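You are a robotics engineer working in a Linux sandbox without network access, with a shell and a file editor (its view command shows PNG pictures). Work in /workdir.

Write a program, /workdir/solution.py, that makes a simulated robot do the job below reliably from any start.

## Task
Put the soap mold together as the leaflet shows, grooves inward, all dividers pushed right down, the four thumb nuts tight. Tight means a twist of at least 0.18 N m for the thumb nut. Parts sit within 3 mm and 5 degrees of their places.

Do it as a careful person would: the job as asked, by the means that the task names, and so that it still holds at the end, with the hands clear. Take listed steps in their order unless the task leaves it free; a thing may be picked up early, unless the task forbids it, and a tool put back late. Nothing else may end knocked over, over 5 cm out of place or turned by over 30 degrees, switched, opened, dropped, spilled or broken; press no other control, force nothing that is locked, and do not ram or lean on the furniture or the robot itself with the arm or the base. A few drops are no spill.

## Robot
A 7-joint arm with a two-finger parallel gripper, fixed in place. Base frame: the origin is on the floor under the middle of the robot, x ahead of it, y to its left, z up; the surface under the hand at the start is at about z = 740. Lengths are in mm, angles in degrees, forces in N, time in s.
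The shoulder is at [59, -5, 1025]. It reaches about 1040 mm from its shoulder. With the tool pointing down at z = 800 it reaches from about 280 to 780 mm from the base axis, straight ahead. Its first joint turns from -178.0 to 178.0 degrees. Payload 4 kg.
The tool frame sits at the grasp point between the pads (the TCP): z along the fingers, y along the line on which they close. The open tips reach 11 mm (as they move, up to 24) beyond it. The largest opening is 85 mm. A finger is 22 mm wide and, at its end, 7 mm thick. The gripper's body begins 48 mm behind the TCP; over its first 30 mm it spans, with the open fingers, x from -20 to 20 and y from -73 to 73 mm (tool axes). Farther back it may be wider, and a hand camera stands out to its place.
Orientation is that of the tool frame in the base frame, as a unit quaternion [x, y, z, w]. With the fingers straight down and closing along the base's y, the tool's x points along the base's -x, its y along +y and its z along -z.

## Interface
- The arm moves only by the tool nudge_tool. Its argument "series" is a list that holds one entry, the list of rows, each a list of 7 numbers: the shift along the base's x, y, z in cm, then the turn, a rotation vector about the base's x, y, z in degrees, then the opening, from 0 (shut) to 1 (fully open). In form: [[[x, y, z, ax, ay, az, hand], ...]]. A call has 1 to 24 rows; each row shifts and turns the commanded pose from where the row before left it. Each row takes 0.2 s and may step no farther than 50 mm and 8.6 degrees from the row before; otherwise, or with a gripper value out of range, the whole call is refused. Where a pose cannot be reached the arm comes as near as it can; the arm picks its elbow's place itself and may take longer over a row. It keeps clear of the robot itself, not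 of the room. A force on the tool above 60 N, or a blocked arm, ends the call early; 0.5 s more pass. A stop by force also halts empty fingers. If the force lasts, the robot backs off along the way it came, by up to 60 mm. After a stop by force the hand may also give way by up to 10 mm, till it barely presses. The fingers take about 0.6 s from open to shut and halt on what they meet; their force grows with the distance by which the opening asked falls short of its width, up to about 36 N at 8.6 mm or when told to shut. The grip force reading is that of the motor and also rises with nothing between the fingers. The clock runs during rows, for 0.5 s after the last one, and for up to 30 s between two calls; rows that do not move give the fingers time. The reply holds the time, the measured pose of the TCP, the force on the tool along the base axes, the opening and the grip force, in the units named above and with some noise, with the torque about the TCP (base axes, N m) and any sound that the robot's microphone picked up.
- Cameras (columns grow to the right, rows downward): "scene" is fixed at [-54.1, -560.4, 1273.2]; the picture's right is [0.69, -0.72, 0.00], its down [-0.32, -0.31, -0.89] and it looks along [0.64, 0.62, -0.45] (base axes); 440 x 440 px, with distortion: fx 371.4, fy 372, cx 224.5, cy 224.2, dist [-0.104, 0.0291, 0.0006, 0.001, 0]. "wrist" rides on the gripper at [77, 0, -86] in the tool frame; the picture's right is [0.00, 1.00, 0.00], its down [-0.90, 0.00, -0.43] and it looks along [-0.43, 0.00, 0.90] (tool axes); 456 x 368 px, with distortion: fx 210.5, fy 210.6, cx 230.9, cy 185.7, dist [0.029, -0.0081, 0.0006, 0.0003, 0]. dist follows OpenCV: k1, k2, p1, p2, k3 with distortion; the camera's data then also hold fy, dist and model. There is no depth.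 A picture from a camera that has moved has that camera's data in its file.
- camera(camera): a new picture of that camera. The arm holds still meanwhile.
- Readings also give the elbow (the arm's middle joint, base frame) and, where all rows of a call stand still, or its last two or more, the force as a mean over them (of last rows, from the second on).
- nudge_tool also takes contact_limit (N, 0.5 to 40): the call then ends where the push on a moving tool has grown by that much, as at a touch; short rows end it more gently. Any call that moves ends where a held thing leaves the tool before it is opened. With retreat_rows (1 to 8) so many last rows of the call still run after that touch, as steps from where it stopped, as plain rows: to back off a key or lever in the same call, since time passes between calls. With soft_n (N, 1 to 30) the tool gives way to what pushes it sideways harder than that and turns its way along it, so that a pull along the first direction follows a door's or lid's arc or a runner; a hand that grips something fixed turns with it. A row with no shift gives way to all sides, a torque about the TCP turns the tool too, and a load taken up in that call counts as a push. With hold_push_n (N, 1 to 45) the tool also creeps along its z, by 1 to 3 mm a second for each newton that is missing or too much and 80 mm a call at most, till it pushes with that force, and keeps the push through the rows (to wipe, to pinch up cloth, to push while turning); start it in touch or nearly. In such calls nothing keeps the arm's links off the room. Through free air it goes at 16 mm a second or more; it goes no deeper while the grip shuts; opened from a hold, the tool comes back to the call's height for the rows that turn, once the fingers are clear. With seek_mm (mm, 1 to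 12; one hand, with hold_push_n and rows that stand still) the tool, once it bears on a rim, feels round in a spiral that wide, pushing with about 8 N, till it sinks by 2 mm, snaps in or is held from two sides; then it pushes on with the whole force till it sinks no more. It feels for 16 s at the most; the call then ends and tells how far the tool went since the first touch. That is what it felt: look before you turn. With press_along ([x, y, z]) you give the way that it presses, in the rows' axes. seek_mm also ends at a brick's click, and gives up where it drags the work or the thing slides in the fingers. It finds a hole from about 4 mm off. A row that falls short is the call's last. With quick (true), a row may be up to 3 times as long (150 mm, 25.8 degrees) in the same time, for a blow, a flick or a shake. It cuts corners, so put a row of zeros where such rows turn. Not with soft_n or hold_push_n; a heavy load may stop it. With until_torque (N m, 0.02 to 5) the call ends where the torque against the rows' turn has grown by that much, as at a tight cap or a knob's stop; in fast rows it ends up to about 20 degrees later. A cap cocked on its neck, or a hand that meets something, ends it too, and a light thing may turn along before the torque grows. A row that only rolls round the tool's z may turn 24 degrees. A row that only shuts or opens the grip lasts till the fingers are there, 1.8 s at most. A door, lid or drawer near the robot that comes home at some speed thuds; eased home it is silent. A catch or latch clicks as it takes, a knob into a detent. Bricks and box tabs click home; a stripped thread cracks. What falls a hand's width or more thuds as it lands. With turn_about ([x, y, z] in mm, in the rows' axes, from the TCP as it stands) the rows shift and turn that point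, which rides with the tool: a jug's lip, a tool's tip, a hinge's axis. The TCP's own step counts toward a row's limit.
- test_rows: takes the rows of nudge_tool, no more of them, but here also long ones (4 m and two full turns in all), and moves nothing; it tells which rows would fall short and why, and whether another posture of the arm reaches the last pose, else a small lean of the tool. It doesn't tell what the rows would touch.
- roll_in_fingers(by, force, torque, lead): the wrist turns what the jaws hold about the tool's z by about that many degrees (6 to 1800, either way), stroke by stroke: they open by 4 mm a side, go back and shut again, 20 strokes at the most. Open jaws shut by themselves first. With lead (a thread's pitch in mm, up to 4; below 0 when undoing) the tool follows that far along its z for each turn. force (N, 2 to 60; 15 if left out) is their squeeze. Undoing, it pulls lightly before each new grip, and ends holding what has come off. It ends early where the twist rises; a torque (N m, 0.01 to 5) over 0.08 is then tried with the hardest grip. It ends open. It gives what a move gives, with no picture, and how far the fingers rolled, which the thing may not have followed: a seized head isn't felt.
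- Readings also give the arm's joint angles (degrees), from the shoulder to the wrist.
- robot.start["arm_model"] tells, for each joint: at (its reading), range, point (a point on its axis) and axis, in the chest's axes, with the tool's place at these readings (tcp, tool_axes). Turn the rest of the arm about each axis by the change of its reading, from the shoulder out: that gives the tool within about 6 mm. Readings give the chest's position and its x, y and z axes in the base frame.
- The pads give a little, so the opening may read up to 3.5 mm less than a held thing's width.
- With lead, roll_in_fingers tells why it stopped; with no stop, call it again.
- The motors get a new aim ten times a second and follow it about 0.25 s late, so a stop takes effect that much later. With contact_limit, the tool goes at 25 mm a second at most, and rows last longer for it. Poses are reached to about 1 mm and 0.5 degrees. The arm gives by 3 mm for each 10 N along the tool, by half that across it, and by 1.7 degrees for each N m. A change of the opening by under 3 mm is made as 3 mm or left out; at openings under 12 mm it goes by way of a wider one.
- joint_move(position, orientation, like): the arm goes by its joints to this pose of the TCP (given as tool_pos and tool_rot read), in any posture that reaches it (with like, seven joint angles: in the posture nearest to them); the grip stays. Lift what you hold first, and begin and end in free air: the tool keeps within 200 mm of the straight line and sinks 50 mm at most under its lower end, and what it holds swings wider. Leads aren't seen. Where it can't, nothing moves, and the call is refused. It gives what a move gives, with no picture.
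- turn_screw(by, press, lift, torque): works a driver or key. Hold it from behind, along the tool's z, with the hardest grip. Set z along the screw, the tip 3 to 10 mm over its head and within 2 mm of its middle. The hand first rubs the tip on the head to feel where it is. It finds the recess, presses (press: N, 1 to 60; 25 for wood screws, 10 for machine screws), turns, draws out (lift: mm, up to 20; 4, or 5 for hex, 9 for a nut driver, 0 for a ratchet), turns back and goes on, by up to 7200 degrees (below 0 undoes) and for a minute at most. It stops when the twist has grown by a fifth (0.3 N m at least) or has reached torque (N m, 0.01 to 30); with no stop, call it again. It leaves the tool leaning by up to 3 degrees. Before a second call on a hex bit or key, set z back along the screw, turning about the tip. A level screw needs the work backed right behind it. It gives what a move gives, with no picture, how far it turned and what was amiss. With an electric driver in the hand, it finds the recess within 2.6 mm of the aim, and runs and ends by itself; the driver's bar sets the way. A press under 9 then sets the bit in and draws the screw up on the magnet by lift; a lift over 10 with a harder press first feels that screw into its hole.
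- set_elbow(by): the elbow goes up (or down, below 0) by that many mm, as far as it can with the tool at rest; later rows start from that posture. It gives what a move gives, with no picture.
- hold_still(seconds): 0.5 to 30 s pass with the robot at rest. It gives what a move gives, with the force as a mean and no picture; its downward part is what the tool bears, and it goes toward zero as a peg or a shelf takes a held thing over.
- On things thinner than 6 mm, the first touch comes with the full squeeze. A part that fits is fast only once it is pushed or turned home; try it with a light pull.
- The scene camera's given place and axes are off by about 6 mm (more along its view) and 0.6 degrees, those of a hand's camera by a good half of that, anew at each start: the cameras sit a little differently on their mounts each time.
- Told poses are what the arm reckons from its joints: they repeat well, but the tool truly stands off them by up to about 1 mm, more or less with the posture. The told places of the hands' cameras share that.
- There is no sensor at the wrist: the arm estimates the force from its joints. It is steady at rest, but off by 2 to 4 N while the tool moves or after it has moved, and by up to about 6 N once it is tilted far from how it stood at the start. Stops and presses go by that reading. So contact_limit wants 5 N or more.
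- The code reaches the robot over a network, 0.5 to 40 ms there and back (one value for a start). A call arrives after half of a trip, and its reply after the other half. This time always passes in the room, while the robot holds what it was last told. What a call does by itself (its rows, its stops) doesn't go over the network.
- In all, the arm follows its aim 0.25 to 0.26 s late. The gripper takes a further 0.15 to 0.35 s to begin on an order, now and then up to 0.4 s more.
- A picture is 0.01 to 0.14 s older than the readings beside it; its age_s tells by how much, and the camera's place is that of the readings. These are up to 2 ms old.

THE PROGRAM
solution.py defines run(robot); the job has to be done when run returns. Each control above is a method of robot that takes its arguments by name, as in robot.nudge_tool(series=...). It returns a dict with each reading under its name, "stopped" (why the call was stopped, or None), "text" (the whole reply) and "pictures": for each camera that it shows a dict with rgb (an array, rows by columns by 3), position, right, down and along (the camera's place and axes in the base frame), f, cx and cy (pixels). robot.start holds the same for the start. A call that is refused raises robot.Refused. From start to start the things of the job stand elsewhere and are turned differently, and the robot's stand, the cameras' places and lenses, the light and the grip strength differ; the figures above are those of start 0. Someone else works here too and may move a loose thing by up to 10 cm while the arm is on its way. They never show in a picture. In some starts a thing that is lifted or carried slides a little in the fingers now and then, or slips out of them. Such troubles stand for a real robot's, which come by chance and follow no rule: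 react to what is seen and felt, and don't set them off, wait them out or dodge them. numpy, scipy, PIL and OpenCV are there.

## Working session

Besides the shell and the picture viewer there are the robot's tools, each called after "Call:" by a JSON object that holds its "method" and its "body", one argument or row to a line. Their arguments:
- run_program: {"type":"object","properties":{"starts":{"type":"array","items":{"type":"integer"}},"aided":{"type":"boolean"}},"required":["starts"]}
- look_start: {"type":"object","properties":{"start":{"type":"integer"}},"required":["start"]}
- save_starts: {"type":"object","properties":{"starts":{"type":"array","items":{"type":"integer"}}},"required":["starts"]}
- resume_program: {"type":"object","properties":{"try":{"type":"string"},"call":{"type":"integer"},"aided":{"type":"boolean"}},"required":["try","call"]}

Start 0 reads:
time_s: 0.0
tool_pos: [467.8, 136.9, 1023.3]
tool_rot: [0.0, 1.0, 0.0, 0.0]
contact_force: [0.0, 0.0, 0.0]
ft_torque: [0.0, 0.0, 0.0]
grip_width: 85.1
gripper_force: 0.1
joint angles: [-15.5, 25.8, -51.1, 87.9, 20.4, 76.1, 142.2]
elbow: [229.9, -54.9, 1406.0]
chest position: [0.0, -0.2, 1024.6]
chest axes: [[1.0, -0.0002, 0.0], [0.0002, 1.0, 0.0], [0.0, 0.0, 1.0]]
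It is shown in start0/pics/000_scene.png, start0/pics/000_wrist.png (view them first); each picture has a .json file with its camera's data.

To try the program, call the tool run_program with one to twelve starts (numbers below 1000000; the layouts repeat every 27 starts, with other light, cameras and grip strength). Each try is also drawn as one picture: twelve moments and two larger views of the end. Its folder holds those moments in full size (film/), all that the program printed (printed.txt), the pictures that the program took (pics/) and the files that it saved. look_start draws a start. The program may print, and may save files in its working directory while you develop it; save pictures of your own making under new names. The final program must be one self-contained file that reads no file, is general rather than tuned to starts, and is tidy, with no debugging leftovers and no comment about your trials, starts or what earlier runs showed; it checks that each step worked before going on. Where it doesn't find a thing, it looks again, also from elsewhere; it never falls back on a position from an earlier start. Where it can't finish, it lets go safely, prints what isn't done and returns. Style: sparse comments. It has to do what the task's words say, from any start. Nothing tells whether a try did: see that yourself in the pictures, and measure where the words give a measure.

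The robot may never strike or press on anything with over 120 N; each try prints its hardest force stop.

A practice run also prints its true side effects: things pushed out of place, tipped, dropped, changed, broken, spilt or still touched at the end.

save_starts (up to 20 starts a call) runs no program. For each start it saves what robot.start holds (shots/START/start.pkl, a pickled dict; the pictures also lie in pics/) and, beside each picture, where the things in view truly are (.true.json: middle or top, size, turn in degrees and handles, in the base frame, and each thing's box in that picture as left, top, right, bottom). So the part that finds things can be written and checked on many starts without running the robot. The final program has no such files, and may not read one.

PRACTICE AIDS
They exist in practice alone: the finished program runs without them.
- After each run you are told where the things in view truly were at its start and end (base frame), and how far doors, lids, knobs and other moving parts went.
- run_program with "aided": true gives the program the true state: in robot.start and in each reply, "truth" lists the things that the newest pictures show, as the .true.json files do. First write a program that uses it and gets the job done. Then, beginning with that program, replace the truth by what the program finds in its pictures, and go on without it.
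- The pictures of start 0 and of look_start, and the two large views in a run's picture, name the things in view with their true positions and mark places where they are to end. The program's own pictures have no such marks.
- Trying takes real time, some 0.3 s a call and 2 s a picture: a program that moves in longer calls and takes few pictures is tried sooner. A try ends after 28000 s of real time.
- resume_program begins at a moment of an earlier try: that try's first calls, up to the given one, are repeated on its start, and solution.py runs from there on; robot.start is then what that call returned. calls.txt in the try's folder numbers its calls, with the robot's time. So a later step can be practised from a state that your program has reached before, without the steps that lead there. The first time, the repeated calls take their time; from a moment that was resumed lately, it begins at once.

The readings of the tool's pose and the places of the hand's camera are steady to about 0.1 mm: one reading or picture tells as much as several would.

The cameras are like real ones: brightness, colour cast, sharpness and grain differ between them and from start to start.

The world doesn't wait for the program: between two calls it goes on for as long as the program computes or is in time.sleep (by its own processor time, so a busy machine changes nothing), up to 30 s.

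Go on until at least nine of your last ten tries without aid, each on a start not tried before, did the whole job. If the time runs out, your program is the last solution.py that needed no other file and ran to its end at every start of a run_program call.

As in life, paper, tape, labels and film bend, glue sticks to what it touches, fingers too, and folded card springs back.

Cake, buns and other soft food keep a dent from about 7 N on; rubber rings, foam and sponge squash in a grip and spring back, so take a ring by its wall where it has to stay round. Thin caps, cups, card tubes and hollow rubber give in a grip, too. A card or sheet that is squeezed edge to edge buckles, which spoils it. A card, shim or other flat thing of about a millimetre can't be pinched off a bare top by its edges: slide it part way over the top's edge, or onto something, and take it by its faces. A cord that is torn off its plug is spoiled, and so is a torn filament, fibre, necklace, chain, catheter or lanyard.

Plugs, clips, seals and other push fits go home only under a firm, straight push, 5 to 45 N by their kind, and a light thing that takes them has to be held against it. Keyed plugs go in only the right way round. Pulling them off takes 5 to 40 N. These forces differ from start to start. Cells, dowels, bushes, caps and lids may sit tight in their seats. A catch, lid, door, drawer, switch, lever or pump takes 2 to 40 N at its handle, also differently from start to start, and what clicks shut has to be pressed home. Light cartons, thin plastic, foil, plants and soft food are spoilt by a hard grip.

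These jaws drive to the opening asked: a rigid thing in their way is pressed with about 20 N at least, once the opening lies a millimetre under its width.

```bash
cd /workdir; ls -laR . | head -50; cat start0/pics/*.json; nproc; free -g; python3 -c "import cv2, scipy, numpy; print(cv2.__version__, scipy.__version__, numpy.__version__)"
```

```text
.:
total 16
drwxr-xr-x  4 agent agent 4096 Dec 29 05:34 .
drwxr-xr-x 22 root  root  4096 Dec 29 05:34 ..
drwxr-xr-x  2 agent agent 4096 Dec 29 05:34 pics
drwxr-xr-x  3 agent agent 4096 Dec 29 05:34 start0

./pics:
total 8
drwxr-xr-x 2 agent agent 4096 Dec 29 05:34 .
drwxr-xr-x 4 agent agent 4096 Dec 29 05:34 ..

./start0:
total 12
drwxr-xr-x 3 agent agent 4096 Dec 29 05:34 .
drwxr-xr-x 4 agent agent 4096 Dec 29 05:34 ..
drwxr-xr-x 2 agent agent 4096 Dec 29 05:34 pics

./start0/pics:
total 608
drwxr-xr-x 2 agent agent   4096 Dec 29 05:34 .
drwxr-xr-x 3 agent agent   4096 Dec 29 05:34 ..
-rw-r--r-- 1 agent agent    273 Jan  1  1970 000_scene.json
-rw-r--r-- 1 agent agent 319817 Jan  1  1970 000_scene.png
-rw-r--r-- 1 agent agent    267 Jan  1  1970 000_wrist.json
-rw-r--r-- 1 agent agent 279747 Jan  1  1970 000_wrist.png
{"position": [-54.1, -560.4, 1273.2], "right": [0.6943, -0.7197, 0.0], "down": [-0.3246, -0.3132, -0.8925], "along": [0.6423, 0.6196, -0.4511], "f": 371.4, "cx": 224.5, "cy": 224.2, "fy": 372.0, "dist": [-0.104, 0.0291, 0.0006, 0.001, 0], "model": "radial", "age_s": 0.045}{"position": [390.4, 137.3, 1108.0], "right": [-0.0, 1.0, -0.0008], "down": [0.902, 0.0004, 0.4319], "along": [0.4319, -0.0007, -0.902], "f": 210.5, "cx": 230.9, "cy": 185.7, "fy": 210.6, "dist": [0.029, -0.0081, 0.0006, 0.0003, 0], "model": "radial", "age_s": 0.028}2
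               total        used        free      shared  buff/cache   available
Mem:               3           0           3           0           0           3
Swap:              0           0           0
4.12.0 1.16.1 2.3.5
```

View /workdir/start0/pics/000_scene.png

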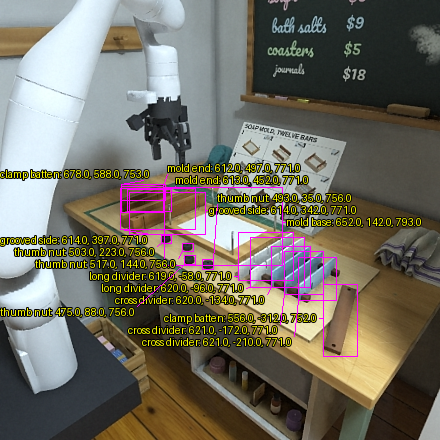

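View /workdir/start0/pics/000_wrist.png

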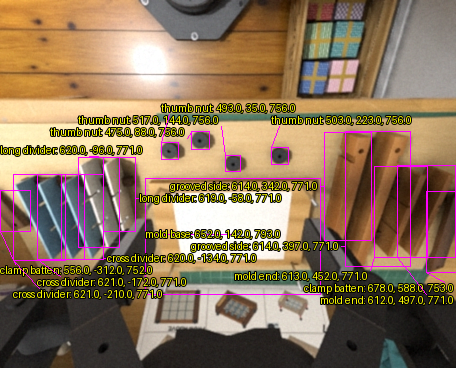

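Call:
{"method": "save_starts", "body": {
  "starts": [0,1,2,3,4,5,6,7,8,9,10,11,12,13,14,15,16,17,18,19]
}}

```text
shots/0: start.pkl, pics/000_scene.true.json, pics/000_wrist.true.json
shots/1: start.pkl, pics/000_scene.true.json, pics/000_wrist.true.json
shots/2: start.pkl, pics/000_scene.true.json, pics/000_wrist.true.json
shots/3: start.pkl, pics/000_scene.true.json, pics/000_wrist.true.json
shots/4: start.pkl, pics/000_scene.true.json, pics/000_wrist.true.json
shots/5: start.pkl, pics/000_scene.true.json, pics/000_wrist.true.json
shots/6: start.pkl, pics/000_scene.true.json, pics/000_wrist.true.json
shots/7: start.pkl, pics/000_scene.true.json, pics/000_wrist.true.json
shots/8: start.pkl, pics/000_scene.true.json, pics/000_wrist.true.json
shots/9: start.pkl, pics/000_scene.true.json, pics/000_wrist.true.json
shots/10: start.pkl, pics/000_scene.true.json, pics/000_wrist.true.json
shots/11: start.pkl, pics/000_scene.true.json, pics/000_wrist.true.json
shots/12: start.pkl, pics/000_scene.true.json, pics/000_wrist.true.json
shots/13: start.pkl, pics/000_scene.true.json, pics/000_wrist.true.json
shots/14: start.pkl, pics/000_scene.true.json, pics/000_wrist.true.json
shots/15: start.pkl, pics/000_scene.true.json, pics/000_wrist.true.json
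shots/16: start.pkl, pics/000_scene.true.json, pics/000_wrist.true.json
shots/17: start.pkl, pics/000_scene.true.json, pics/000_wrist.true.json
shots/18: start.pkl, pics/000_scene.true.json, pics/000_wrist.true.json
shots/19: start.pkl, pics/000_scene.true.json, pics/000_wrist.true.json
```

Call:
{"method": "look_start", "body": {
  "start": 1
}}

```text
time_s: 0.0
tool_pos: [355.9, 302.0, 1047.6]
tool_rot: [0.0, 1.0, 0.0, 0.0]
contact_force: [0.0, 0.0, 0.0]
ft_torque: [0.0, 0.0, 0.0]
grip_width: 85.1
gripper_force: 0.0
joint angles: [40.4, 16.4, -6.7, 86.9, 1.9, 76.8, 132.7]
elbow: [153.1, 73.0, 1428.9]
chest position: [-0.1, -0.3, 1024.9]
chest axes: [[1.0, 0.0, 0.0], [0.0, 1.0, 0.0], [0.0, 0.0, 1.0]]
pictures: runs/002_start1/pics/000_scene.png, runs/002_start1/pics/000_wrist.png
```

```bash
cd /workdir; ls -R shots/0 runs; python3 -c "
import json,pickle
for c in ['scene','wrist']:
    d=json.load(open('shots/0/pics/000_%s.true.json'%c))
    print(c, type(d))
    if isinstance(d,dict):
        for k,v in d.items():
            if isinstance(v,list):
                for x in v: print(k,x)
            else: print(k,v)
    else:
        for x in d: print(x)
s=pickle.load(open('shots/0/start.pkl','rb'))
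for k,v in s.items():
    if k!='pictures': print(k,v)
for k,v in s['pictures'].items(): print(k,{a:(b if a!='rgb' else b.shape) for a,b in v.items()})
"
mkdir -p v; python3 -c "
from PIL import Image
for s in [0,1]:
  for c in ['scene','wrist']:
    im=Image.open('shots/%d/pics/000_%s.png'%(s,c)); im.resize((im.width*3,im.height*3),Image.LANCZOS).save('v/%d_%s.png'%(s,c))
"
```

```text
runs:
002_start1

runs/002_start1:
pics

runs/002_start1/pics:
000_scene.json
000_scene.png
000_wrist.json
000_wrist.png

shots/0:
pics
start.pkl

shots/0/pics:
000_scene.json
000_scene.png
000_scene.true.json
000_wrist.json
000_wrist.png
000_wrist.true.json
scene <class 'dict'>
time_s 0.0
things {'name': 'mold base', 'centre': [652.0, 142.0, 793.0], 'size': [300.0, 204.0, 88.0], 'yaw': -89.0, 'tilt': 0, 'foot_top_z': [749.0, 837.0], 'box': [164, 187, 282, 265]}
things {'name': 'grooved side', 'centre': [614.0, 342.0, 771.0], 'size': [300.0, 20.0, 45.0], 'yaw': -179.0, 'tilt': 0, 'foot_top_z': [749.0, 794.0], 'box': [129, 192, 205, 234]}
things {'name': 'mold end', 'centre': [613.0, 452.0, 771.0], 'size': [173.0, 10.0, 45.0], 'yaw': -179.0, 'tilt': 0, 'foot_top_z': [749.0, 794.0], 'box': [127, 189, 171, 211]}
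things {'name': 'long divider', 'centre': [619.0, -58.0, 771.0], 'size': [226.0, 4.0, 45.0], 'yaw': 1.0, 'tilt': 0, 'foot_top_z': [749.0, 794.0], 'box': [238, 232, 293, 280]}
things {'name': 'clamp batten', 'centre': [678.0, 588.0, 753.0], 'size': [34.0, 204.0, 10.0], 'yaw': -77.0, 'tilt': 12, 'foot_top_z': [740.0, 766.0], 'box': [121, 184, 165, 200]}
things {'name': 'grooved side', 'centre': [614.0, 397.0, 771.0], 'size': [300.0, 20.0, 45.0], 'yaw': 1.0, 'tilt': 0, 'foot_top_z': [749.0, 794.0], 'box': [120, 188, 195, 229]}
things {'name': 'mold end', 'centre': [612.0, 497.0, 771.0], 'size': [173.0, 10.0, 45.0], 'yaw': 1.0, 'tilt': 0, 'foot_top_z': [749.0, 794.0], 'box': [121, 186, 163, 212]}
things {'name': 'long divider', 'centre': [620.0, -96.0, 771.0], 'size': [226.0, 4.0, 45.0], 'yaw': 1.0, 'tilt': 0, 'foot_top_z': [749.0, 794.0], 'box': [250, 237, 304, 287]}
things {'name': 'clamp batten', 'centre': [556.0, -312.0, 752.0], 'size': [34.0, 204.0, 10.0], 'yaw': 110.0, 'tilt': 8, 'foot_top_z': [740.0, 764.0], 'box': [323, 284, 357, 356]}
things {'name': 'cross divider', 'centre': [620.0, -134.0, 771.0], 'size': [162.0, 4.0, 45.0], 'yaw': 1.0, 'tilt': 0, 'foot_top_z': [749.0, 794.0], 'box': [271, 246, 310, 287]}
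things {'name': 'cross divider', 'centre': [621.0, -172.0, 771.0], 'size': [162.0, 4.0, 45.0], 'yaw': 1.0, 'tilt': 0, 'foot_top_z': [749.0, 794.0], 'box': [284, 251, 323, 294]}
things {'name': 'cross divider', 'centre': [621.0, -210.0, 771.0], 'size': [162.0, 4.0, 45.0], 'yaw': 1.0, 'tilt': 0, 'foot_top_z': [749.0, 794.0], 'box': [298, 257, 336, 300]}
things {'name': 'thumb nut', 'centre': [503.0, 223.0, 756.0], 'size': [28.0, 28.0, 15.0], 'yaw': -165.0, 'tilt': 0, 'foot_top_z': [749.0, 764.0], 'box': [161, 235, 171, 243]}
things {'name': 'thumb nut', 'centre': [517.0, 144.0, 756.0], 'size': [28.0, 28.0, 15.0], 'yaw': -14.0, 'tilt': 0, 'foot_top_z': [749.0, 764.0], 'box': [182, 243, 193, 251]}
things {'name': 'thumb nut', 'centre': [475.0, 88.0, 756.0], 'size': [28.0, 28.0, 15.0], 'yaw': 73.0, 'tilt': 0, 'foot_top_z': [749.0, 764.0], 'box': [184, 255, 195, 264]}
things {'name': 'thumb nut', 'centre': [493.0, 35.0, 756.0], 'size': [28.0, 28.0, 15.0], 'yaw': -89.0, 'tilt': 0, 'foot_top_z': [749.0, 764.0], 'box': [202, 259, 213, 269]}
wrist <class 'dict'>
time_s 0.0
things {'name': 'mold base', 'centre': [652.0, 142.0, 793.0], 'size': [300.0, 204.0, 88.0], 'yaw': -89.0, 'tilt': 0, 'foot_top_z': [749.0, 837.0], 'box': [145, 178, 320, 294]}
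things {'name': 'grooved side', 'centre': [614.0, 342.0, 771.0], 'size': [300.0, 20.0, 45.0], 'yaw': -179.0, 'tilt': 0, 'foot_top_z': [749.0, 794.0], 'box': [324, 132, 371, 240]}
things {'name': 'mold end', 'centre': [613.0, 452.0, 771.0], 'size': [173.0, 10.0, 45.0], 'yaw': -179.0, 'tilt': 0, 'foot_top_z': [749.0, 794.0], 'box': [374, 166, 427, 257]}
things {'name': 'long divider', 'centre': [619.0, -58.0, 771.0], 'size': [226.0, 4.0, 45.0], 'yaw': 1.0, 'tilt': 0, 'foot_top_z': [749.0, 794.0], 'box': [103, 157, 135, 231]}
things {'name': 'clamp batten', 'centre': [678.0, 588.0, 753.0], 'size': [34.0, 204.0, 10.0], 'yaw': -77.0, 'tilt': 12, 'foot_top_z': [740.0, 766.0], 'box': [426, 191, 463, 272]}
things {'name': 'grooved side', 'centre': [614.0, 397.0, 771.0], 'size': [300.0, 20.0, 45.0], 'yaw': 1.0, 'tilt': 0, 'foot_top_z': [749.0, 794.0], 'box': [345, 131, 410, 266]}
things {'name': 'mold end', 'centre': [612.0, 497.0, 771.0], 'size': [173.0, 10.0, 45.0], 'yaw': 1.0, 'tilt': 0, 'foot_top_z': [749.0, 794.0], 'box': [397, 165, 455, 257]}
things {'name': 'long divider', 'centre': [620.0, -96.0, 771.0], 'size': [226.0, 4.0, 45.0], 'yaw': 1.0, 'tilt': 0, 'foot_top_z': [749.0, 794.0], 'box': [78, 157, 119, 247]}
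things {'name': 'clamp batten', 'centre': [556.0, -312.0, 752.0], 'size': [34.0, 204.0, 10.0], 'yaw': 110.0, 'tilt': 8, 'foot_top_z': [740.0, 764.0], 'box': [0, 190, 30, 231]}
things {'name': 'cross divider', 'centre': [620.0, -134.0, 771.0], 'size': [162.0, 4.0, 45.0], 'yaw': 1.0, 'tilt': 0, 'foot_top_z': [749.0, 794.0], 'box': [61, 174, 103, 259]}
things {'name': 'cross divider', 'centre': [621.0, -172.0, 771.0], 'size': [162.0, 4.0, 45.0], 'yaw': 1.0, 'tilt': 0, 'foot_top_z': [749.0, 794.0], 'box': [37, 174, 84, 259]}
things {'name': 'cross divider', 'centre': [621.0, -210.0, 771.0], 'size': [162.0, 4.0, 45.0], 'yaw': 1.0, 'tilt': 0, 'foot_top_z': [749.0, 794.0], 'box': [13, 174, 65, 260]}
things {'name': 'thumb nut', 'centre': [503.0, 223.0, 756.0], 'size': [28.0, 28.0, 15.0], 'yaw': -165.0, 'tilt': 0, 'foot_top_z': [749.0, 764.0], 'box': [271, 147, 288, 164]}
things {'name': 'thumb nut', 'centre': [517.0, 144.0, 756.0], 'size': [28.0, 28.0, 15.0], 'yaw': -14.0, 'tilt': 0, 'foot_top_z': [749.0, 764.0], 'box': [225, 155, 240, 171]}
things {'name': 'thumb nut', 'centre': [475.0, 88.0, 756.0], 'size': [28.0, 28.0, 15.0], 'yaw': 73.0, 'tilt': 0, 'foot_top_z': [749.0, 764.0], 'box': [191, 131, 209, 149]}
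things {'name': 'thumb nut', 'centre': [493.0, 35.0, 756.0], 'size': [28.0, 28.0, 15.0], 'yaw': -89.0, 'tilt': 0, 'foot_top_z': [749.0, 764.0], 'box': [161, 142, 178, 159]}
stopped None
text time_s: 0.0
tool_pos: [467.8, 136.9, 1023.3]
tool_rot: [0.0, 1.0, 0.0, 0.0]
contact_force: [0.0, 0.0, 0.0]
ft_torque: [0.0, 0.0, 0.0]
grip_width: 85.1
gripper_force: 0.1
joint angles: [-15.5, 25.8, -51.1, 87.9, 20.4, 76.1, 142.2]
elbow: [229.9, -54.9, 1406.0]
chest position: [0.0, -0.2, 1024.6]
chest axes: [[1.0, -0.0002, 0.0], [0.0002, 1.0, 0.0], [0.0, 0.0, 1.0]]
time_s 0.0
tool_pos [467.8, 136.9, 1023.3]
tool_rot [0.0, 1.0, 0.0, 0.0]
contact_force [0.0, 0.0, 0.0]
ft_torque [0.0, 0.0, 0.0]
grip_width 85.1
gripper_force 0.1
joint angles [-15.5, 25.8, -51.1, 87.9, 20.4, 76.1, 142.2]
elbow [229.9, -54.9, 1406.0]
chest position [0.0, -0.2, 1024.6]
chest axes [[1.0, -0.0002, 0.0], [0.0002, 1.0, 0.0], [0.0, 0.0, 1.0]]
arm_model {'at': [-15.51, 25.77, -51.13, 87.92, 20.44, 76.12, 142.24], 'range': [[-175.0, 175.0], [-126.0, 126.0], [-175.0, 175.0], [2.0, 145.0], [-175.0, 175.0], [-117.0, 117.0], [-175.0, 175.0]], 'point': [[60.0, 0.0, -128.4], [58.6, -5.2, 0.0], [145.0, -35.8, 189.5], [229.9, -55.2, 381.1], [386.6, 73.8, 333.2], [467.8, 136.9, 307.8], [467.8, 136.9, 140.3]], 'axis': [[0.0, 0.0, 1.0], [0.2674, 0.9636, 0.0], [-0.4189, 0.1163, -0.9006], [-0.5078, 0.7922, 0.3385], [-0.7675, -0.5944, 0.24], [-0.6124, 0.7905, -0.0005], [-0.0003, 0.0004, 1.0]], 'slides': [False, False, False, False, False, False, False], 'tcp': [467.8, 136.9, -1.7], 'tool_axes': [[-1.0, -0.0001, -0.0003], [-0.0001, 1.0, -0.0004], [0.0003, -0.0004, -1.0]]}
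scene {'position': array([ -54.1, -560.4, 1273.2]), 'right': array([ 0.6943, -0.7197,  0.    ]), 'down': array([-0.3246, -0.3132, -0.8925]), 'along': array([ 0.6423,  0.6196, -0.4511]), 'f': 371.4, 'cx': 224.5, 'cy': 224.2, 'fy': 372.0, 'dist': array([-0.104 ,  0.0291,  0.0006,  0.001 ,  0.    ]), 'model': 'radial', 'age_s': 0.045, 'rgb': (440, 440, 3)}
wrist {'position': array([ 390.4,  137.3, 1108. ]), 'right': array([-0.e+00,  1.e+00, -8.e-04]), 'down': array([9.020e-01, 4.000e-04, 4.319e-01]), 'along': array([ 4.319e-01, -7.000e-04, -9.020e-01]), 'f': 210.5, 'cx': 230.9, 'cy': 185.7, 'fy': 210.6, 'dist': array([ 0.029 , -0.0081,  0.0006,  0.0003,  0.    ]), 'model': 'radial', 'age_s': 0.028, 'rgb': (368, 456, 3)}
```

View /workdir/v/0_scene.png

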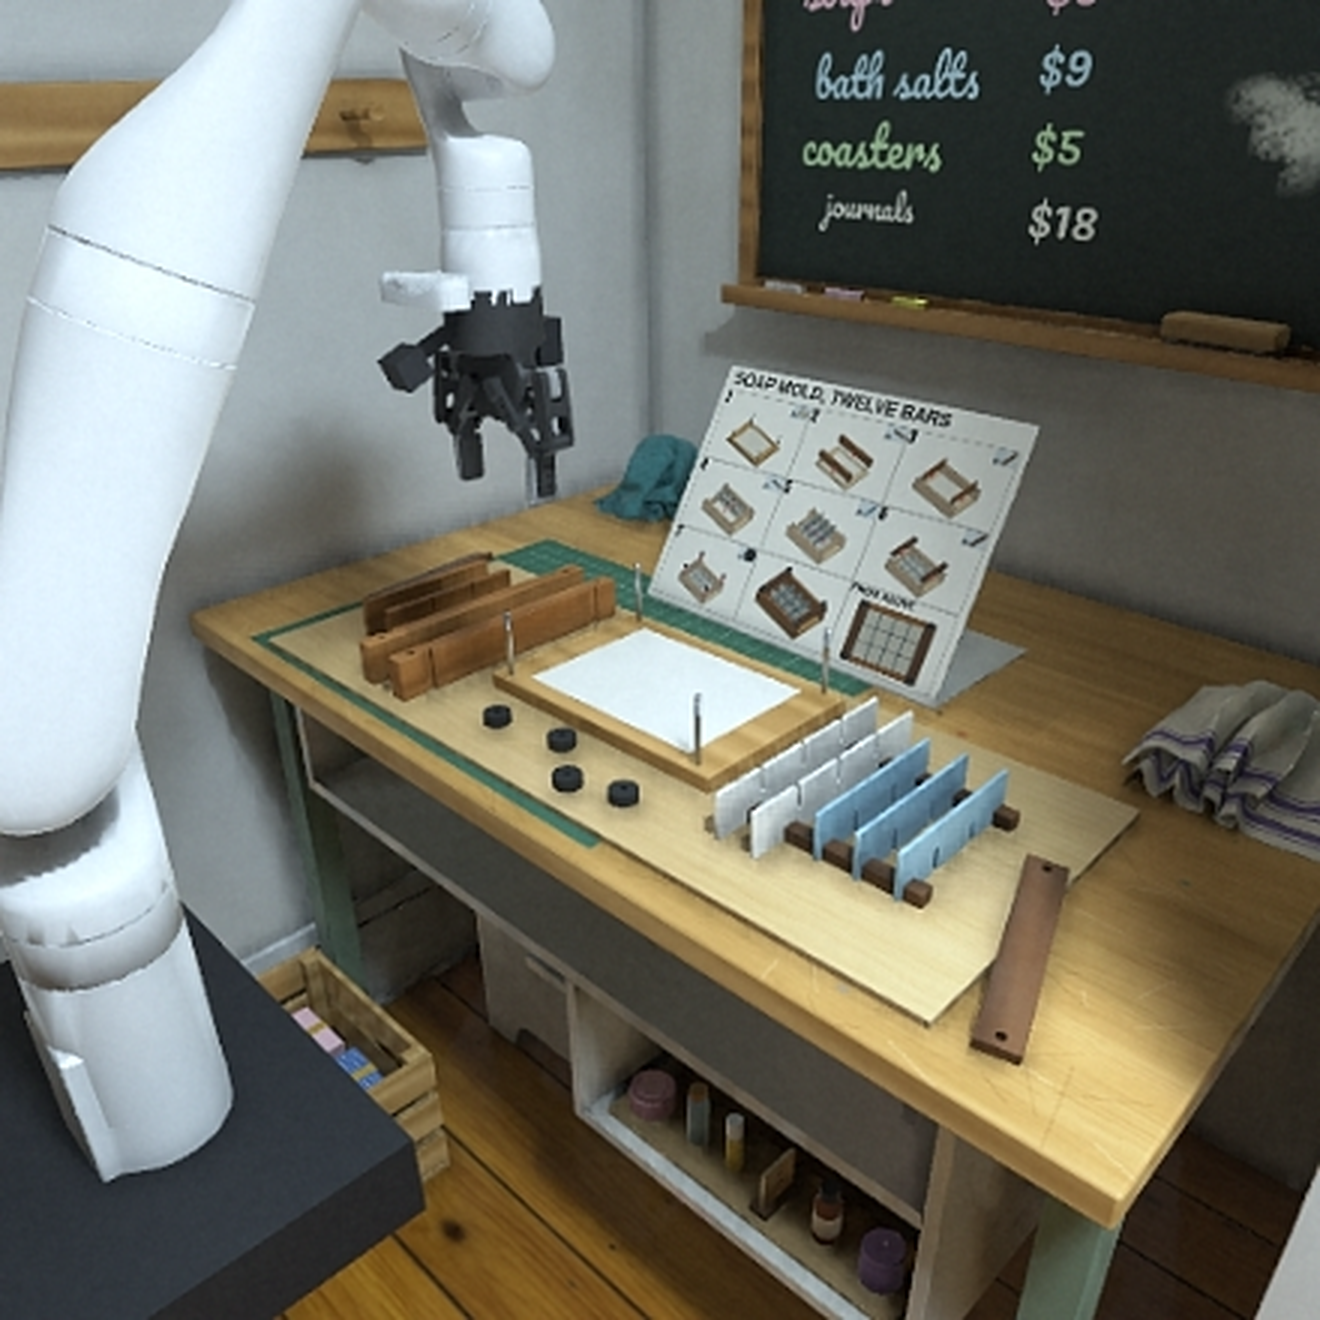

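View /workdir/v/0_wrist.png

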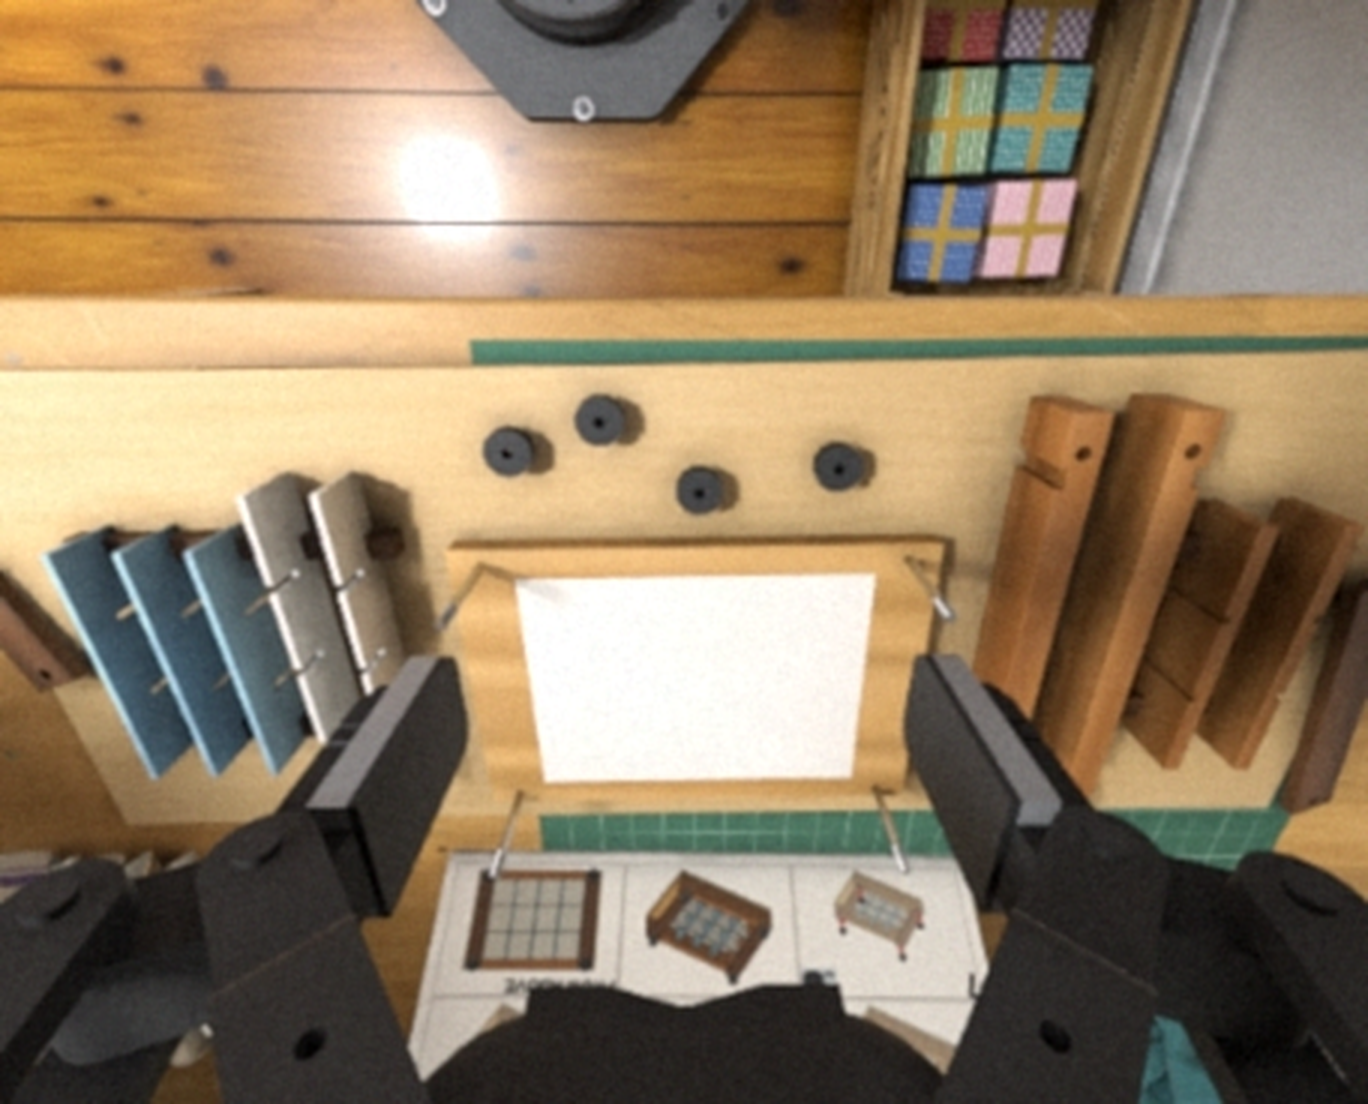

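Call:
{"method": "save_starts", "body": {
  "starts": [20,21,22,23,24,25,26,27,28,54]
}}

```text
shots/20: start.pkl, pics/000_scene.true.json, pics/000_wrist.true.json
shots/21: start.pkl, pics/000_scene.true.json, pics/000_wrist.true.json
shots/22: start.pkl, pics/000_scene.true.json, pics/000_wrist.true.json
shots/23: start.pkl, pics/000_scene.true.json, pics/000_wrist.true.json
shots/24: start.pkl, pics/000_scene.true.json, pics/000_wrist.true.json
shots/25: start.pkl, pics/000_scene.true.json, pics/000_wrist.true.json
shots/26: start.pkl, pics/000_scene.true.json, pics/000_wrist.true.json
shots/27: start.pkl, pics/000_scene.true.json, pics/000_wrist.true.json
shots/28: start.pkl, pics/000_scene.true.json, pics/000_wrist.true.json
shots/54: start.pkl, pics/000_scene.true.json, pics/000_wrist.true.json
```

```bash
cd /workdir; python3 -c "
from PIL import Image
for c in ['scene','wrist']:
  for k,rng in enumerate([range(0,9),range(9,18)]):
    ims=[Image.open('shots/%d/pics/000_%s.png'%(s,c)) for s in rng]
    w,h=ims[0].size
    W=Image.new('RGB',(w*3,h*3))
    for i,im in enumerate(ims): W.paste(im,((i%3)*w,(i//3)*h))
    W.save('v/m%d_%s.png'%(k,c))
"
python3 -c "
import json,pickle
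for s in range(0,20):
    d=json.load(open('shots/%d/pics/000_scene.true.json'%s))
    st=pickle.load(open('shots/%d/start.pkl'%s,'rb'))
    print('---',s,st['tool_pos'],st['tool_rot'],st['chest position'],st['pictures']['scene']['position'], len(d['things']))
    if s<4:
      for t in sorted(d['things'],key=lambda t:t['name']): print('  ',t['name'],t['centre'],t['size'],t['yaw'],t['tilt'],t['foot_top_z'])
    else:
      for t in sorted(d['things'],key=lambda t:t['name']):
        if t['name'] in('mold base','clamp batten'): print('  ',t['name'],t['centre'],t['size'],t['yaw'],t['tilt'],t['foot_top_z'])
"
```

```text
--- 0 [467.8, 136.9, 1023.3] [0.0, 1.0, 0.0, 0.0] [0.0, -0.2, 1024.6] [ -54.1 -560.4 1273.2] 16
   clamp batten [678.0, 588.0, 753.0] [34.0, 204.0, 10.0] -77.0 12 [740.0, 766.0]
   clamp batten [556.0, -312.0, 752.0] [34.0, 204.0, 10.0] 110.0 8 [740.0, 764.0]
   cross divider [620.0, -134.0, 771.0] [162.0, 4.0, 45.0] 1.0 0 [749.0, 794.0]
   cross divider [621.0, -172.0, 771.0] [162.0, 4.0, 45.0] 1.0 0 [749.0, 794.0]
   cross divider [621.0, -210.0, 771.0] [162.0, 4.0, 45.0] 1.0 0 [749.0, 794.0]
   grooved side [614.0, 342.0, 771.0] [300.0, 20.0, 45.0] -179.0 0 [749.0, 794.0]
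   grooved side [614.0, 397.0, 771.0] [300.0, 20.0, 45.0] 1.0 0 [749.0, 794.0]
   long divider [619.0, -58.0, 771.0] [226.0, 4.0, 45.0] 1.0 0 [749.0, 794.0]
   long divider [620.0, -96.0, 771.0] [226.0, 4.0, 45.0] 1.0 0 [749.0, 794.0]
   mold base [652.0, 142.0, 793.0] [300.0, 204.0, 88.0] -89.0 0 [749.0, 837.0]
   mold end [613.0, 452.0, 771.0] [173.0, 10.0, 45.0] -179.0 0 [749.0, 794.0]
   mold end [612.0, 497.0, 771.0] [173.0, 10.0, 45.0] 1.0 0 [749.0, 794.0]
   thumb nut [503.0, 223.0, 756.0] [28.0, 28.0, 15.0] -165.0 0 [749.0, 764.0]
   thumb nut [517.0, 144.0, 756.0] [28.0, 28.0, 15.0] -14.0 0 [749.0, 764.0]
   thumb nut [475.0, 88.0, 756.0] [28.0, 28.0, 15.0] 73.0 0 [749.0, 764.0]
   thumb nut [493.0, 35.0, 756.0] [28.0, 28.0, 15.0] -89.0 0 [749.0, 764.0]
--- 1 [355.9, 302.0, 1047.6] [0.0, 1.0, 0.0, 0.0] [-0.1, -0.3, 1024.9] [ -57.1 -625.4 1104.2] 16
   clamp batten [570.0, 547.0, 753.0] [34.0, 204.0, 10.0] -64.0 7 [740.0, 765.0]
   clamp batten [462.0, -298.0, 754.0] [34.0, 204.0, 10.0] -88.0 0 [749.0, 759.0]
   cross divider [515.0, -180.0, 771.0] [162.0, 4.0, 45.0] 0.0 0 [749.0, 794.0]
   cross divider [515.0, -218.0, 771.0] [162.0, 4.0, 45.0] 0.0 0 [749.0, 794.0]
   cross divider [515.0, -256.0, 771.0] [162.0, 4.0, 45.0] 0.0 0 [749.0, 794.0]
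   grooved side [515.0, 296.0, 771.0] [300.0, 20.0, 45.0] -180.0 0 [749.0, 794.0]
   grooved side [635.0, 338.0, 771.0] [300.0, 20.0, 45.0] 3.0 0 [749.0, 794.0]
   long divider [515.0, -104.0, 771.0] [226.0, 4.0, 45.0] 0.0 0 [749.0, 794.0]
   long divider [515.0, -142.0, 771.0] [226.0, 4.0, 45.0] 0.0 0 [749.0, 794.0]
   mold base [550.0, 96.0, 793.0] [300.0, 204.0, 88.0] -90.0 0 [749.0, 837.0]
   mold end [515.0, 406.0, 771.0] [173.0, 10.0, 45.0] -180.0 0 [749.0, 794.0]
   mold end [515.0, 451.0, 771.0] [173.0, 10.0, 45.0] 0.0 0 [749.0, 794.0]
   thumb nut [395.0, 173.0, 756.0] [28.0, 28.0, 15.0] 84.0 0 [749.0, 764.0]
   thumb nut [328.0, 154.0, 747.0] [28.0, 28.0, 15.0] 157.0 0 [740.0, 755.0]
   thumb nut [336.0, 88.0, 751.0] [28.0, 28.0, 15.0] 168.0 39 [735.0, 767.0]
   thumb nut [368.0, 39.0, 756.0] [28.0, 28.0, 15.0] -115.0 0 [749.0, 764.0]
--- 2 [420.0, 187.5, 1067.4] [0.0, 1.0, 0.0, 0.0] [0.1, 0.0, 1024.8] [ -36.3 -623.9 1148.1] 16
   clamp batten [695.0, 522.0, 754.0] [34.0, 204.0, 10.0] -84.0 0 [749.0, 759.0]
   clamp batten [689.0, -306.0, 754.0] [34.0, 204.0, 10.0] -93.0 0 [749.0, 759.0]
   cross divider [621.0, -177.0, 771.0] [162.0, 4.0, 45.0] 0.0 0 [749.0, 794.0]
   cross divider [621.0, -215.0, 771.0] [162.0, 4.0, 45.0] 0.0 0 [749.0, 794.0]
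   cross divider [620.0, -253.0, 771.0] [162.0, 4.0, 45.0] 0.0 0 [749.0, 794.0]
   grooved side [624.0, 299.0, 771.0] [300.0, 20.0, 45.0] 180.0 0 [749.0, 794.0]
   grooved side [624.0, 354.0, 771.0] [300.0, 20.0, 45.0] 0.0 0 [749.0, 794.0]
   long divider [621.0, -101.0, 771.0] [226.0, 4.0, 45.0] 0.0 0 [749.0, 794.0]
   long divider [621.0, -139.0, 771.0] [226.0, 4.0, 45.0] 0.0 0 [749.0, 794.0]
   mold base [696.0, 92.0, 793.0] [300.0, 204.0, 88.0] 91.0 0 [749.0, 837.0]
   mold end [625.0, 409.0, 771.0] [173.0, 10.0, 45.0] 180.0 0 [749.0, 794.0]
   mold end [625.0, 454.0, 771.0] [173.0, 10.0, 45.0] 0.0 0 [749.0, 794.0]
   thumb nut [481.0, 246.0, 756.0] [28.0, 28.0, 15.0] -127.0 0 [749.0, 764.0]
   thumb nut [471.0, 140.0, 756.0] [28.0, 28.0, 15.0] -63.0 0 [749.0, 764.0]
   thumb nut [437.0, 84.0, 747.0] [28.0, 28.0, 15.0] 28.0 0 [740.0, 755.0]
   thumb nut [497.0, -5.0, 756.0] [28.0, 28.0, 15.0] -90.0 0 [749.0, 764.0]
--- 3 [498.4, 89.6, 1013.9] [0.0, 1.0, 0.001, -0.001] [-0.0, -0.1, 1024.9] [ -25.8 -553.5 1151.4] 16
   clamp batten [611.0, 621.0, 745.0] [34.0, 204.0, 10.0] -90.0 0 [740.0, 750.0]
   clamp batten [607.0, -279.0, 754.0] [34.0, 204.0, 10.0] -92.0 0 [749.0, 759.0]
   cross divider [611.0, -143.0, 771.0] [162.0, 4.0, 45.0] -2.0 0 [749.0, 794.0]
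   cross divider [610.0, -181.0, 771.0] [162.0, 4.0, 45.0] -2.0 0 [749.0, 794.0]
   cross divider [609.0, -219.0, 771.0] [162.0, 4.0, 45.0] -2.0 0 [749.0, 794.0]
   grooved side [626.0, 333.0, 771.0] [300.0, 20.0, 45.0] 178.0 0 [749.0, 794.0]
   grooved side [628.0, 388.0, 771.0] [300.0, 20.0, 45.0] -2.0 0 [749.0, 794.0]
   long divider [614.0, -67.0, 771.0] [226.0, 4.0, 45.0] -2.0 0 [749.0, 794.0]
   long divider [613.0, -105.0, 771.0] [226.0, 4.0, 45.0] -2.0 0 [749.0, 794.0]
   mold base [655.0, 132.0, 793.0] [300.0, 204.0, 88.0] -92.0 0 [749.0, 837.0]
   mold end [629.0, 443.0, 771.0] [173.0, 10.0, 45.0] 178.0 0 [749.0, 794.0]
   mold end [631.0, 488.0, 771.0] [173.0, 10.0, 45.0] -2.0 0 [749.0, 794.0]
   thumb nut [528.0, 254.0, 756.0] [28.0, 28.0, 15.0] -175.0 0 [749.0, 764.0]
   thumb nut [463.0, 205.0, 756.0] [28.0, 28.0, 15.0] 62.0 0 [749.0, 764.0]
   thumb nut [474.0, 147.0, 756.0] [28.0, 28.0, 15.0] -97.0 0 [749.0, 764.0]
   thumb nut [492.0, 32.0, 756.0] [28.0, 28.0, 15.0] -92.0 0 [749.0, 764.0]
--- 4 [382.9, 307.0, 1058.1] [0.0, 1.0, 0.0, 0.0] [-0.1, 0.0, 1024.8] [ 132.2 -699.1 1266.4] 16
   clamp batten [505.0, 666.0, 745.0] [34.0, 204.0, 10.0] 89.0 0 [740.0, 750.0]
   clamp batten [549.0, -284.0, 745.0] [34.0, 204.0, 10.0] 87.0 0 [740.0, 750.0]
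   mold base [551.0, 180.0, 793.0] [300.0, 204.0, 88.0] 95.0 0 [749.0, 837.0]
--- 5 [466.7, 277.9, 1038.9] [-0.001, 1.0, 0.0, 0.001] [-0.0, 0.1, 1024.8] [  23.7 -637.4 1302.4] 16
   clamp batten [587.0, 569.0, 750.0] [34.0, 204.0, 10.0] 80.0 8 [740.0, 759.0]
   clamp batten [496.0, -333.0, 754.0] [34.0, 204.0, 10.0] -84.0 0 [749.0, 759.0]
   mold base [600.0, 96.0, 793.0] [300.0, 204.0, 88.0] -90.0 0 [749.0, 837.0]
--- 6 [362.5, 315.4, 1053.2] [0.0, 1.0, 0.0, 0.0] [-0.2, -0.2, 1024.7] [ 114.1 -708.3 1341.2] 16
   clamp batten [534.0, 643.0, 753.0] [34.0, 204.0, 10.0] 115.0 8 [740.0, 765.0]
   clamp batten [664.0, -306.0, 750.0] [34.0, 204.0, 10.0] 127.0 4 [740.0, 760.0]
   mold base [659.0, 193.0, 793.0] [300.0, 204.0, 88.0] -90.0 0 [749.0, 837.0]
--- 7 [405.9, 138.8, 1067.9] [-0.001, 1.0, -0.001, 0.0] [-0.0, 0.2, 1024.8] [-131.6 -593.1 1225.7] 16
   clamp batten [602.0, 668.0, 751.0] [34.0, 204.0, 10.0] 60.0 5 [740.0, 762.0]
   clamp batten [710.0, -300.0, 745.0] [34.0, 204.0, 10.0] -86.0 0 [740.0, 750.0]
   mold base [650.0, 196.0, 793.0] [300.0, 204.0, 88.0] -90.0 0 [749.0, 837.0]
--- 8 [393.4, -225.3, 1099.5] [0.0, 1.0, 0.0, 0.0] [-0.2, -0.0, 1024.9] [-398.1 -896.9 1170.1] 16
   clamp batten [615.0, 546.0, 752.0] [34.0, 204.0, 10.0] 101.0 11 [740.0, 764.0]
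   clamp batten [644.0, -398.0, 751.0] [34.0, 204.0, 10.0] 139.0 4 [740.0, 761.0]
   mold base [650.0, 96.0, 793.0] [300.0, 204.0, 88.0] -90.0 0 [749.0, 837.0]
--- 9 [435.8, -54.6, 1052.0] [-0.002, 1.0, 0.0, -0.001] [-0.1, 0.1, 1024.7] [ -48.3 -767.  1298. ] 16
   clamp batten [566.0, 513.0, 754.0] [34.0, 204.0, 10.0] 77.0 0 [749.0, 759.0]
   clamp batten [517.0, -390.0, 750.0] [34.0, 204.0, 10.0] -124.0 4 [740.0, 761.0]
   mold base [550.0, 96.0, 793.0] [300.0, 204.0, 88.0] -90.0 0 [749.0, 837.0]
--- 10 [448.7, -99.7, 1067.6] [0.0, 1.0, 0.0, 0.001] [0.1, -0.1, 1024.6] [-244.9 -879.6 1492.1] 16
   clamp batten [677.0, 572.0, 752.0] [34.0, 204.0, 10.0] -51.0 5 [740.0, 764.0]
   clamp batten [666.0, -379.0, 751.0] [34.0, 204.0, 10.0] -135.0 4 [740.0, 761.0]
   mold base [704.0, 110.0, 793.0] [300.0, 204.0, 88.0] -92.0 0 [749.0, 837.0]
--- 11 [501.6, -209.2, 1034.0] [0.0, 1.0, 0.0, 0.001] [-0.1, -0.2, 1024.7] [ 219.2 -817.5 1326. ] 16
   clamp batten [633.0, 517.0, 754.0] [34.0, 204.0, 10.0] -91.0 0 [749.0, 759.0]
   clamp batten [654.0, -394.0, 751.0] [34.0, 204.0, 10.0] -27.0 3 [740.0, 762.0]
   mold base [711.0, 102.0, 793.0] [300.0, 204.0, 88.0] -89.0 0 [749.0, 837.0]
--- 12 [499.0, -215.9, 1023.9] [0.0, 1.0, 0.0, 0.001] [-0.1, 0.0, 1024.8] [ -68.8 -555.9 1314.3] 16
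   clamp batten [437.0, 640.0, 751.0] [34.0, 204.0, 10.0] -93.0 16 [740.0, 762.0]
   clamp batten [579.0, -233.0, 754.0] [34.0, 204.0, 10.0] 89.0 0 [749.0, 759.0]
   mold base [558.0, 189.0, 793.0] [300.0, 204.0, 88.0] -90.0 0 [749.0, 837.0]
--- 13 [420.2, -220.3, 1080.9] [0.0, 1.0, 0.0, 0.0] [0.0, -0.1, 1024.7] [ -258.3 -1054.4  1205.6] 16
   clamp batten [565.0, 458.0, 754.0] [34.0, 204.0, 10.0] -90.0 0 [749.0, 759.0]
   clamp batten [480.0, -402.0, 753.0] [34.0, 204.0, 10.0] 54.0 6 [740.0, 766.0]
   mold base [622.0, 56.0, 793.0] [300.0, 204.0, 88.0] 90.0 0 [749.0, 837.0]
--- 14 [441.4, -127.5, 1048.5] [0.0, 1.0, 0.0, 0.0] [-0.0, -0.1, 1024.7] [ -96.5 -752.8 1120.1] 16
   clamp batten [565.0, 458.0, 754.0] [34.0, 204.0, 10.0] -90.0 0 [749.0, 759.0]
   clamp batten [628.0, -446.0, 745.0] [34.0, 204.0, 10.0] -101.0 0 [740.0, 750.0]
   mold base [600.0, 46.0, 793.0] [300.0, 204.0, 88.0] -90.0 0 [749.0, 837.0]
--- 15 [354.2, 293.4, 1040.9] [0.0, 1.0, 0.0, 0.0] [0.0, -0.1, 1024.6] [ -27.6 -699.3 1096. ] 16
   clamp batten [592.0, 523.0, 750.0] [34.0, 204.0, 10.0] 72.0 7 [740.0, 761.0]
   clamp batten [526.0, -358.0, 754.0] [34.0, 204.0, 10.0] 99.0 0 [749.0, 759.0]
   mold base [658.0, 50.0, 793.0] [300.0, 204.0, 88.0] -90.0 0 [749.0, 837.0]
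--- 16 [500.6, -211.2, 1041.5] [0.0, 1.0, 0.0, 0.0] [-0.0, 0.1, 1024.9] [ -71.6 -671.7 1171.2] 16
   clamp batten [721.0, -381.0, 752.0] [34.0, 204.0, 10.0] -14.0 4 [740.0, 763.0]
   mold base [700.0, 96.0, 793.0] [300.0, 204.0, 88.0] -90.0 0 [749.0, 837.0]
--- 17 [306.4, 342.7, 1077.9] [0.0, 1.0, 0.0, 0.0] [-0.1, 0.0, 1024.9] [ -60.2 -684.8 1303.3] 16
   clamp batten [498.0, 622.0, 745.0] [34.0, 204.0, 10.0] -98.0 0 [740.0, 750.0]
   clamp batten [593.0, -329.0, 752.0] [34.0, 204.0, 10.0] 147.0 4 [740.0, 763.0]
   mold base [600.0, 146.0, 793.0] [300.0, 204.0, 88.0] -90.0 0 [749.0, 837.0]
--- 18 [487.0, -102.1, 1012.5] [0.0, 1.0, 0.0, 0.001] [-0.0, 0.0, 1024.7] [-291.5 -986.3 1227.8] 16
   clamp batten [568.0, -327.0, 751.0] [34.0, 204.0, 10.0] -53.0 5 [740.0, 762.0]
   mold base [618.0, 122.0, 793.0] [300.0, 204.0, 88.0] 89.0 0 [749.0, 837.0]
--- 19 [327.0, 324.8, 990.4] [0.0, 1.0, 0.001, -0.001] [0.2, 0.1, 1024.7] [-318.8 -965.5 1453.2] 16
   clamp batten [592.0, 530.0, 754.0] [34.0, 204.0, 10.0] -87.0 0 [749.0, 759.0]
   clamp batten [555.0, -402.0, 750.0] [34.0, 204.0, 10.0] 131.0 4 [740.0, 760.0]
   mold base [600.0, 96.0, 793.0] [300.0, 204.0, 88.0] -90.0 0 [749.0, 837.0]
```

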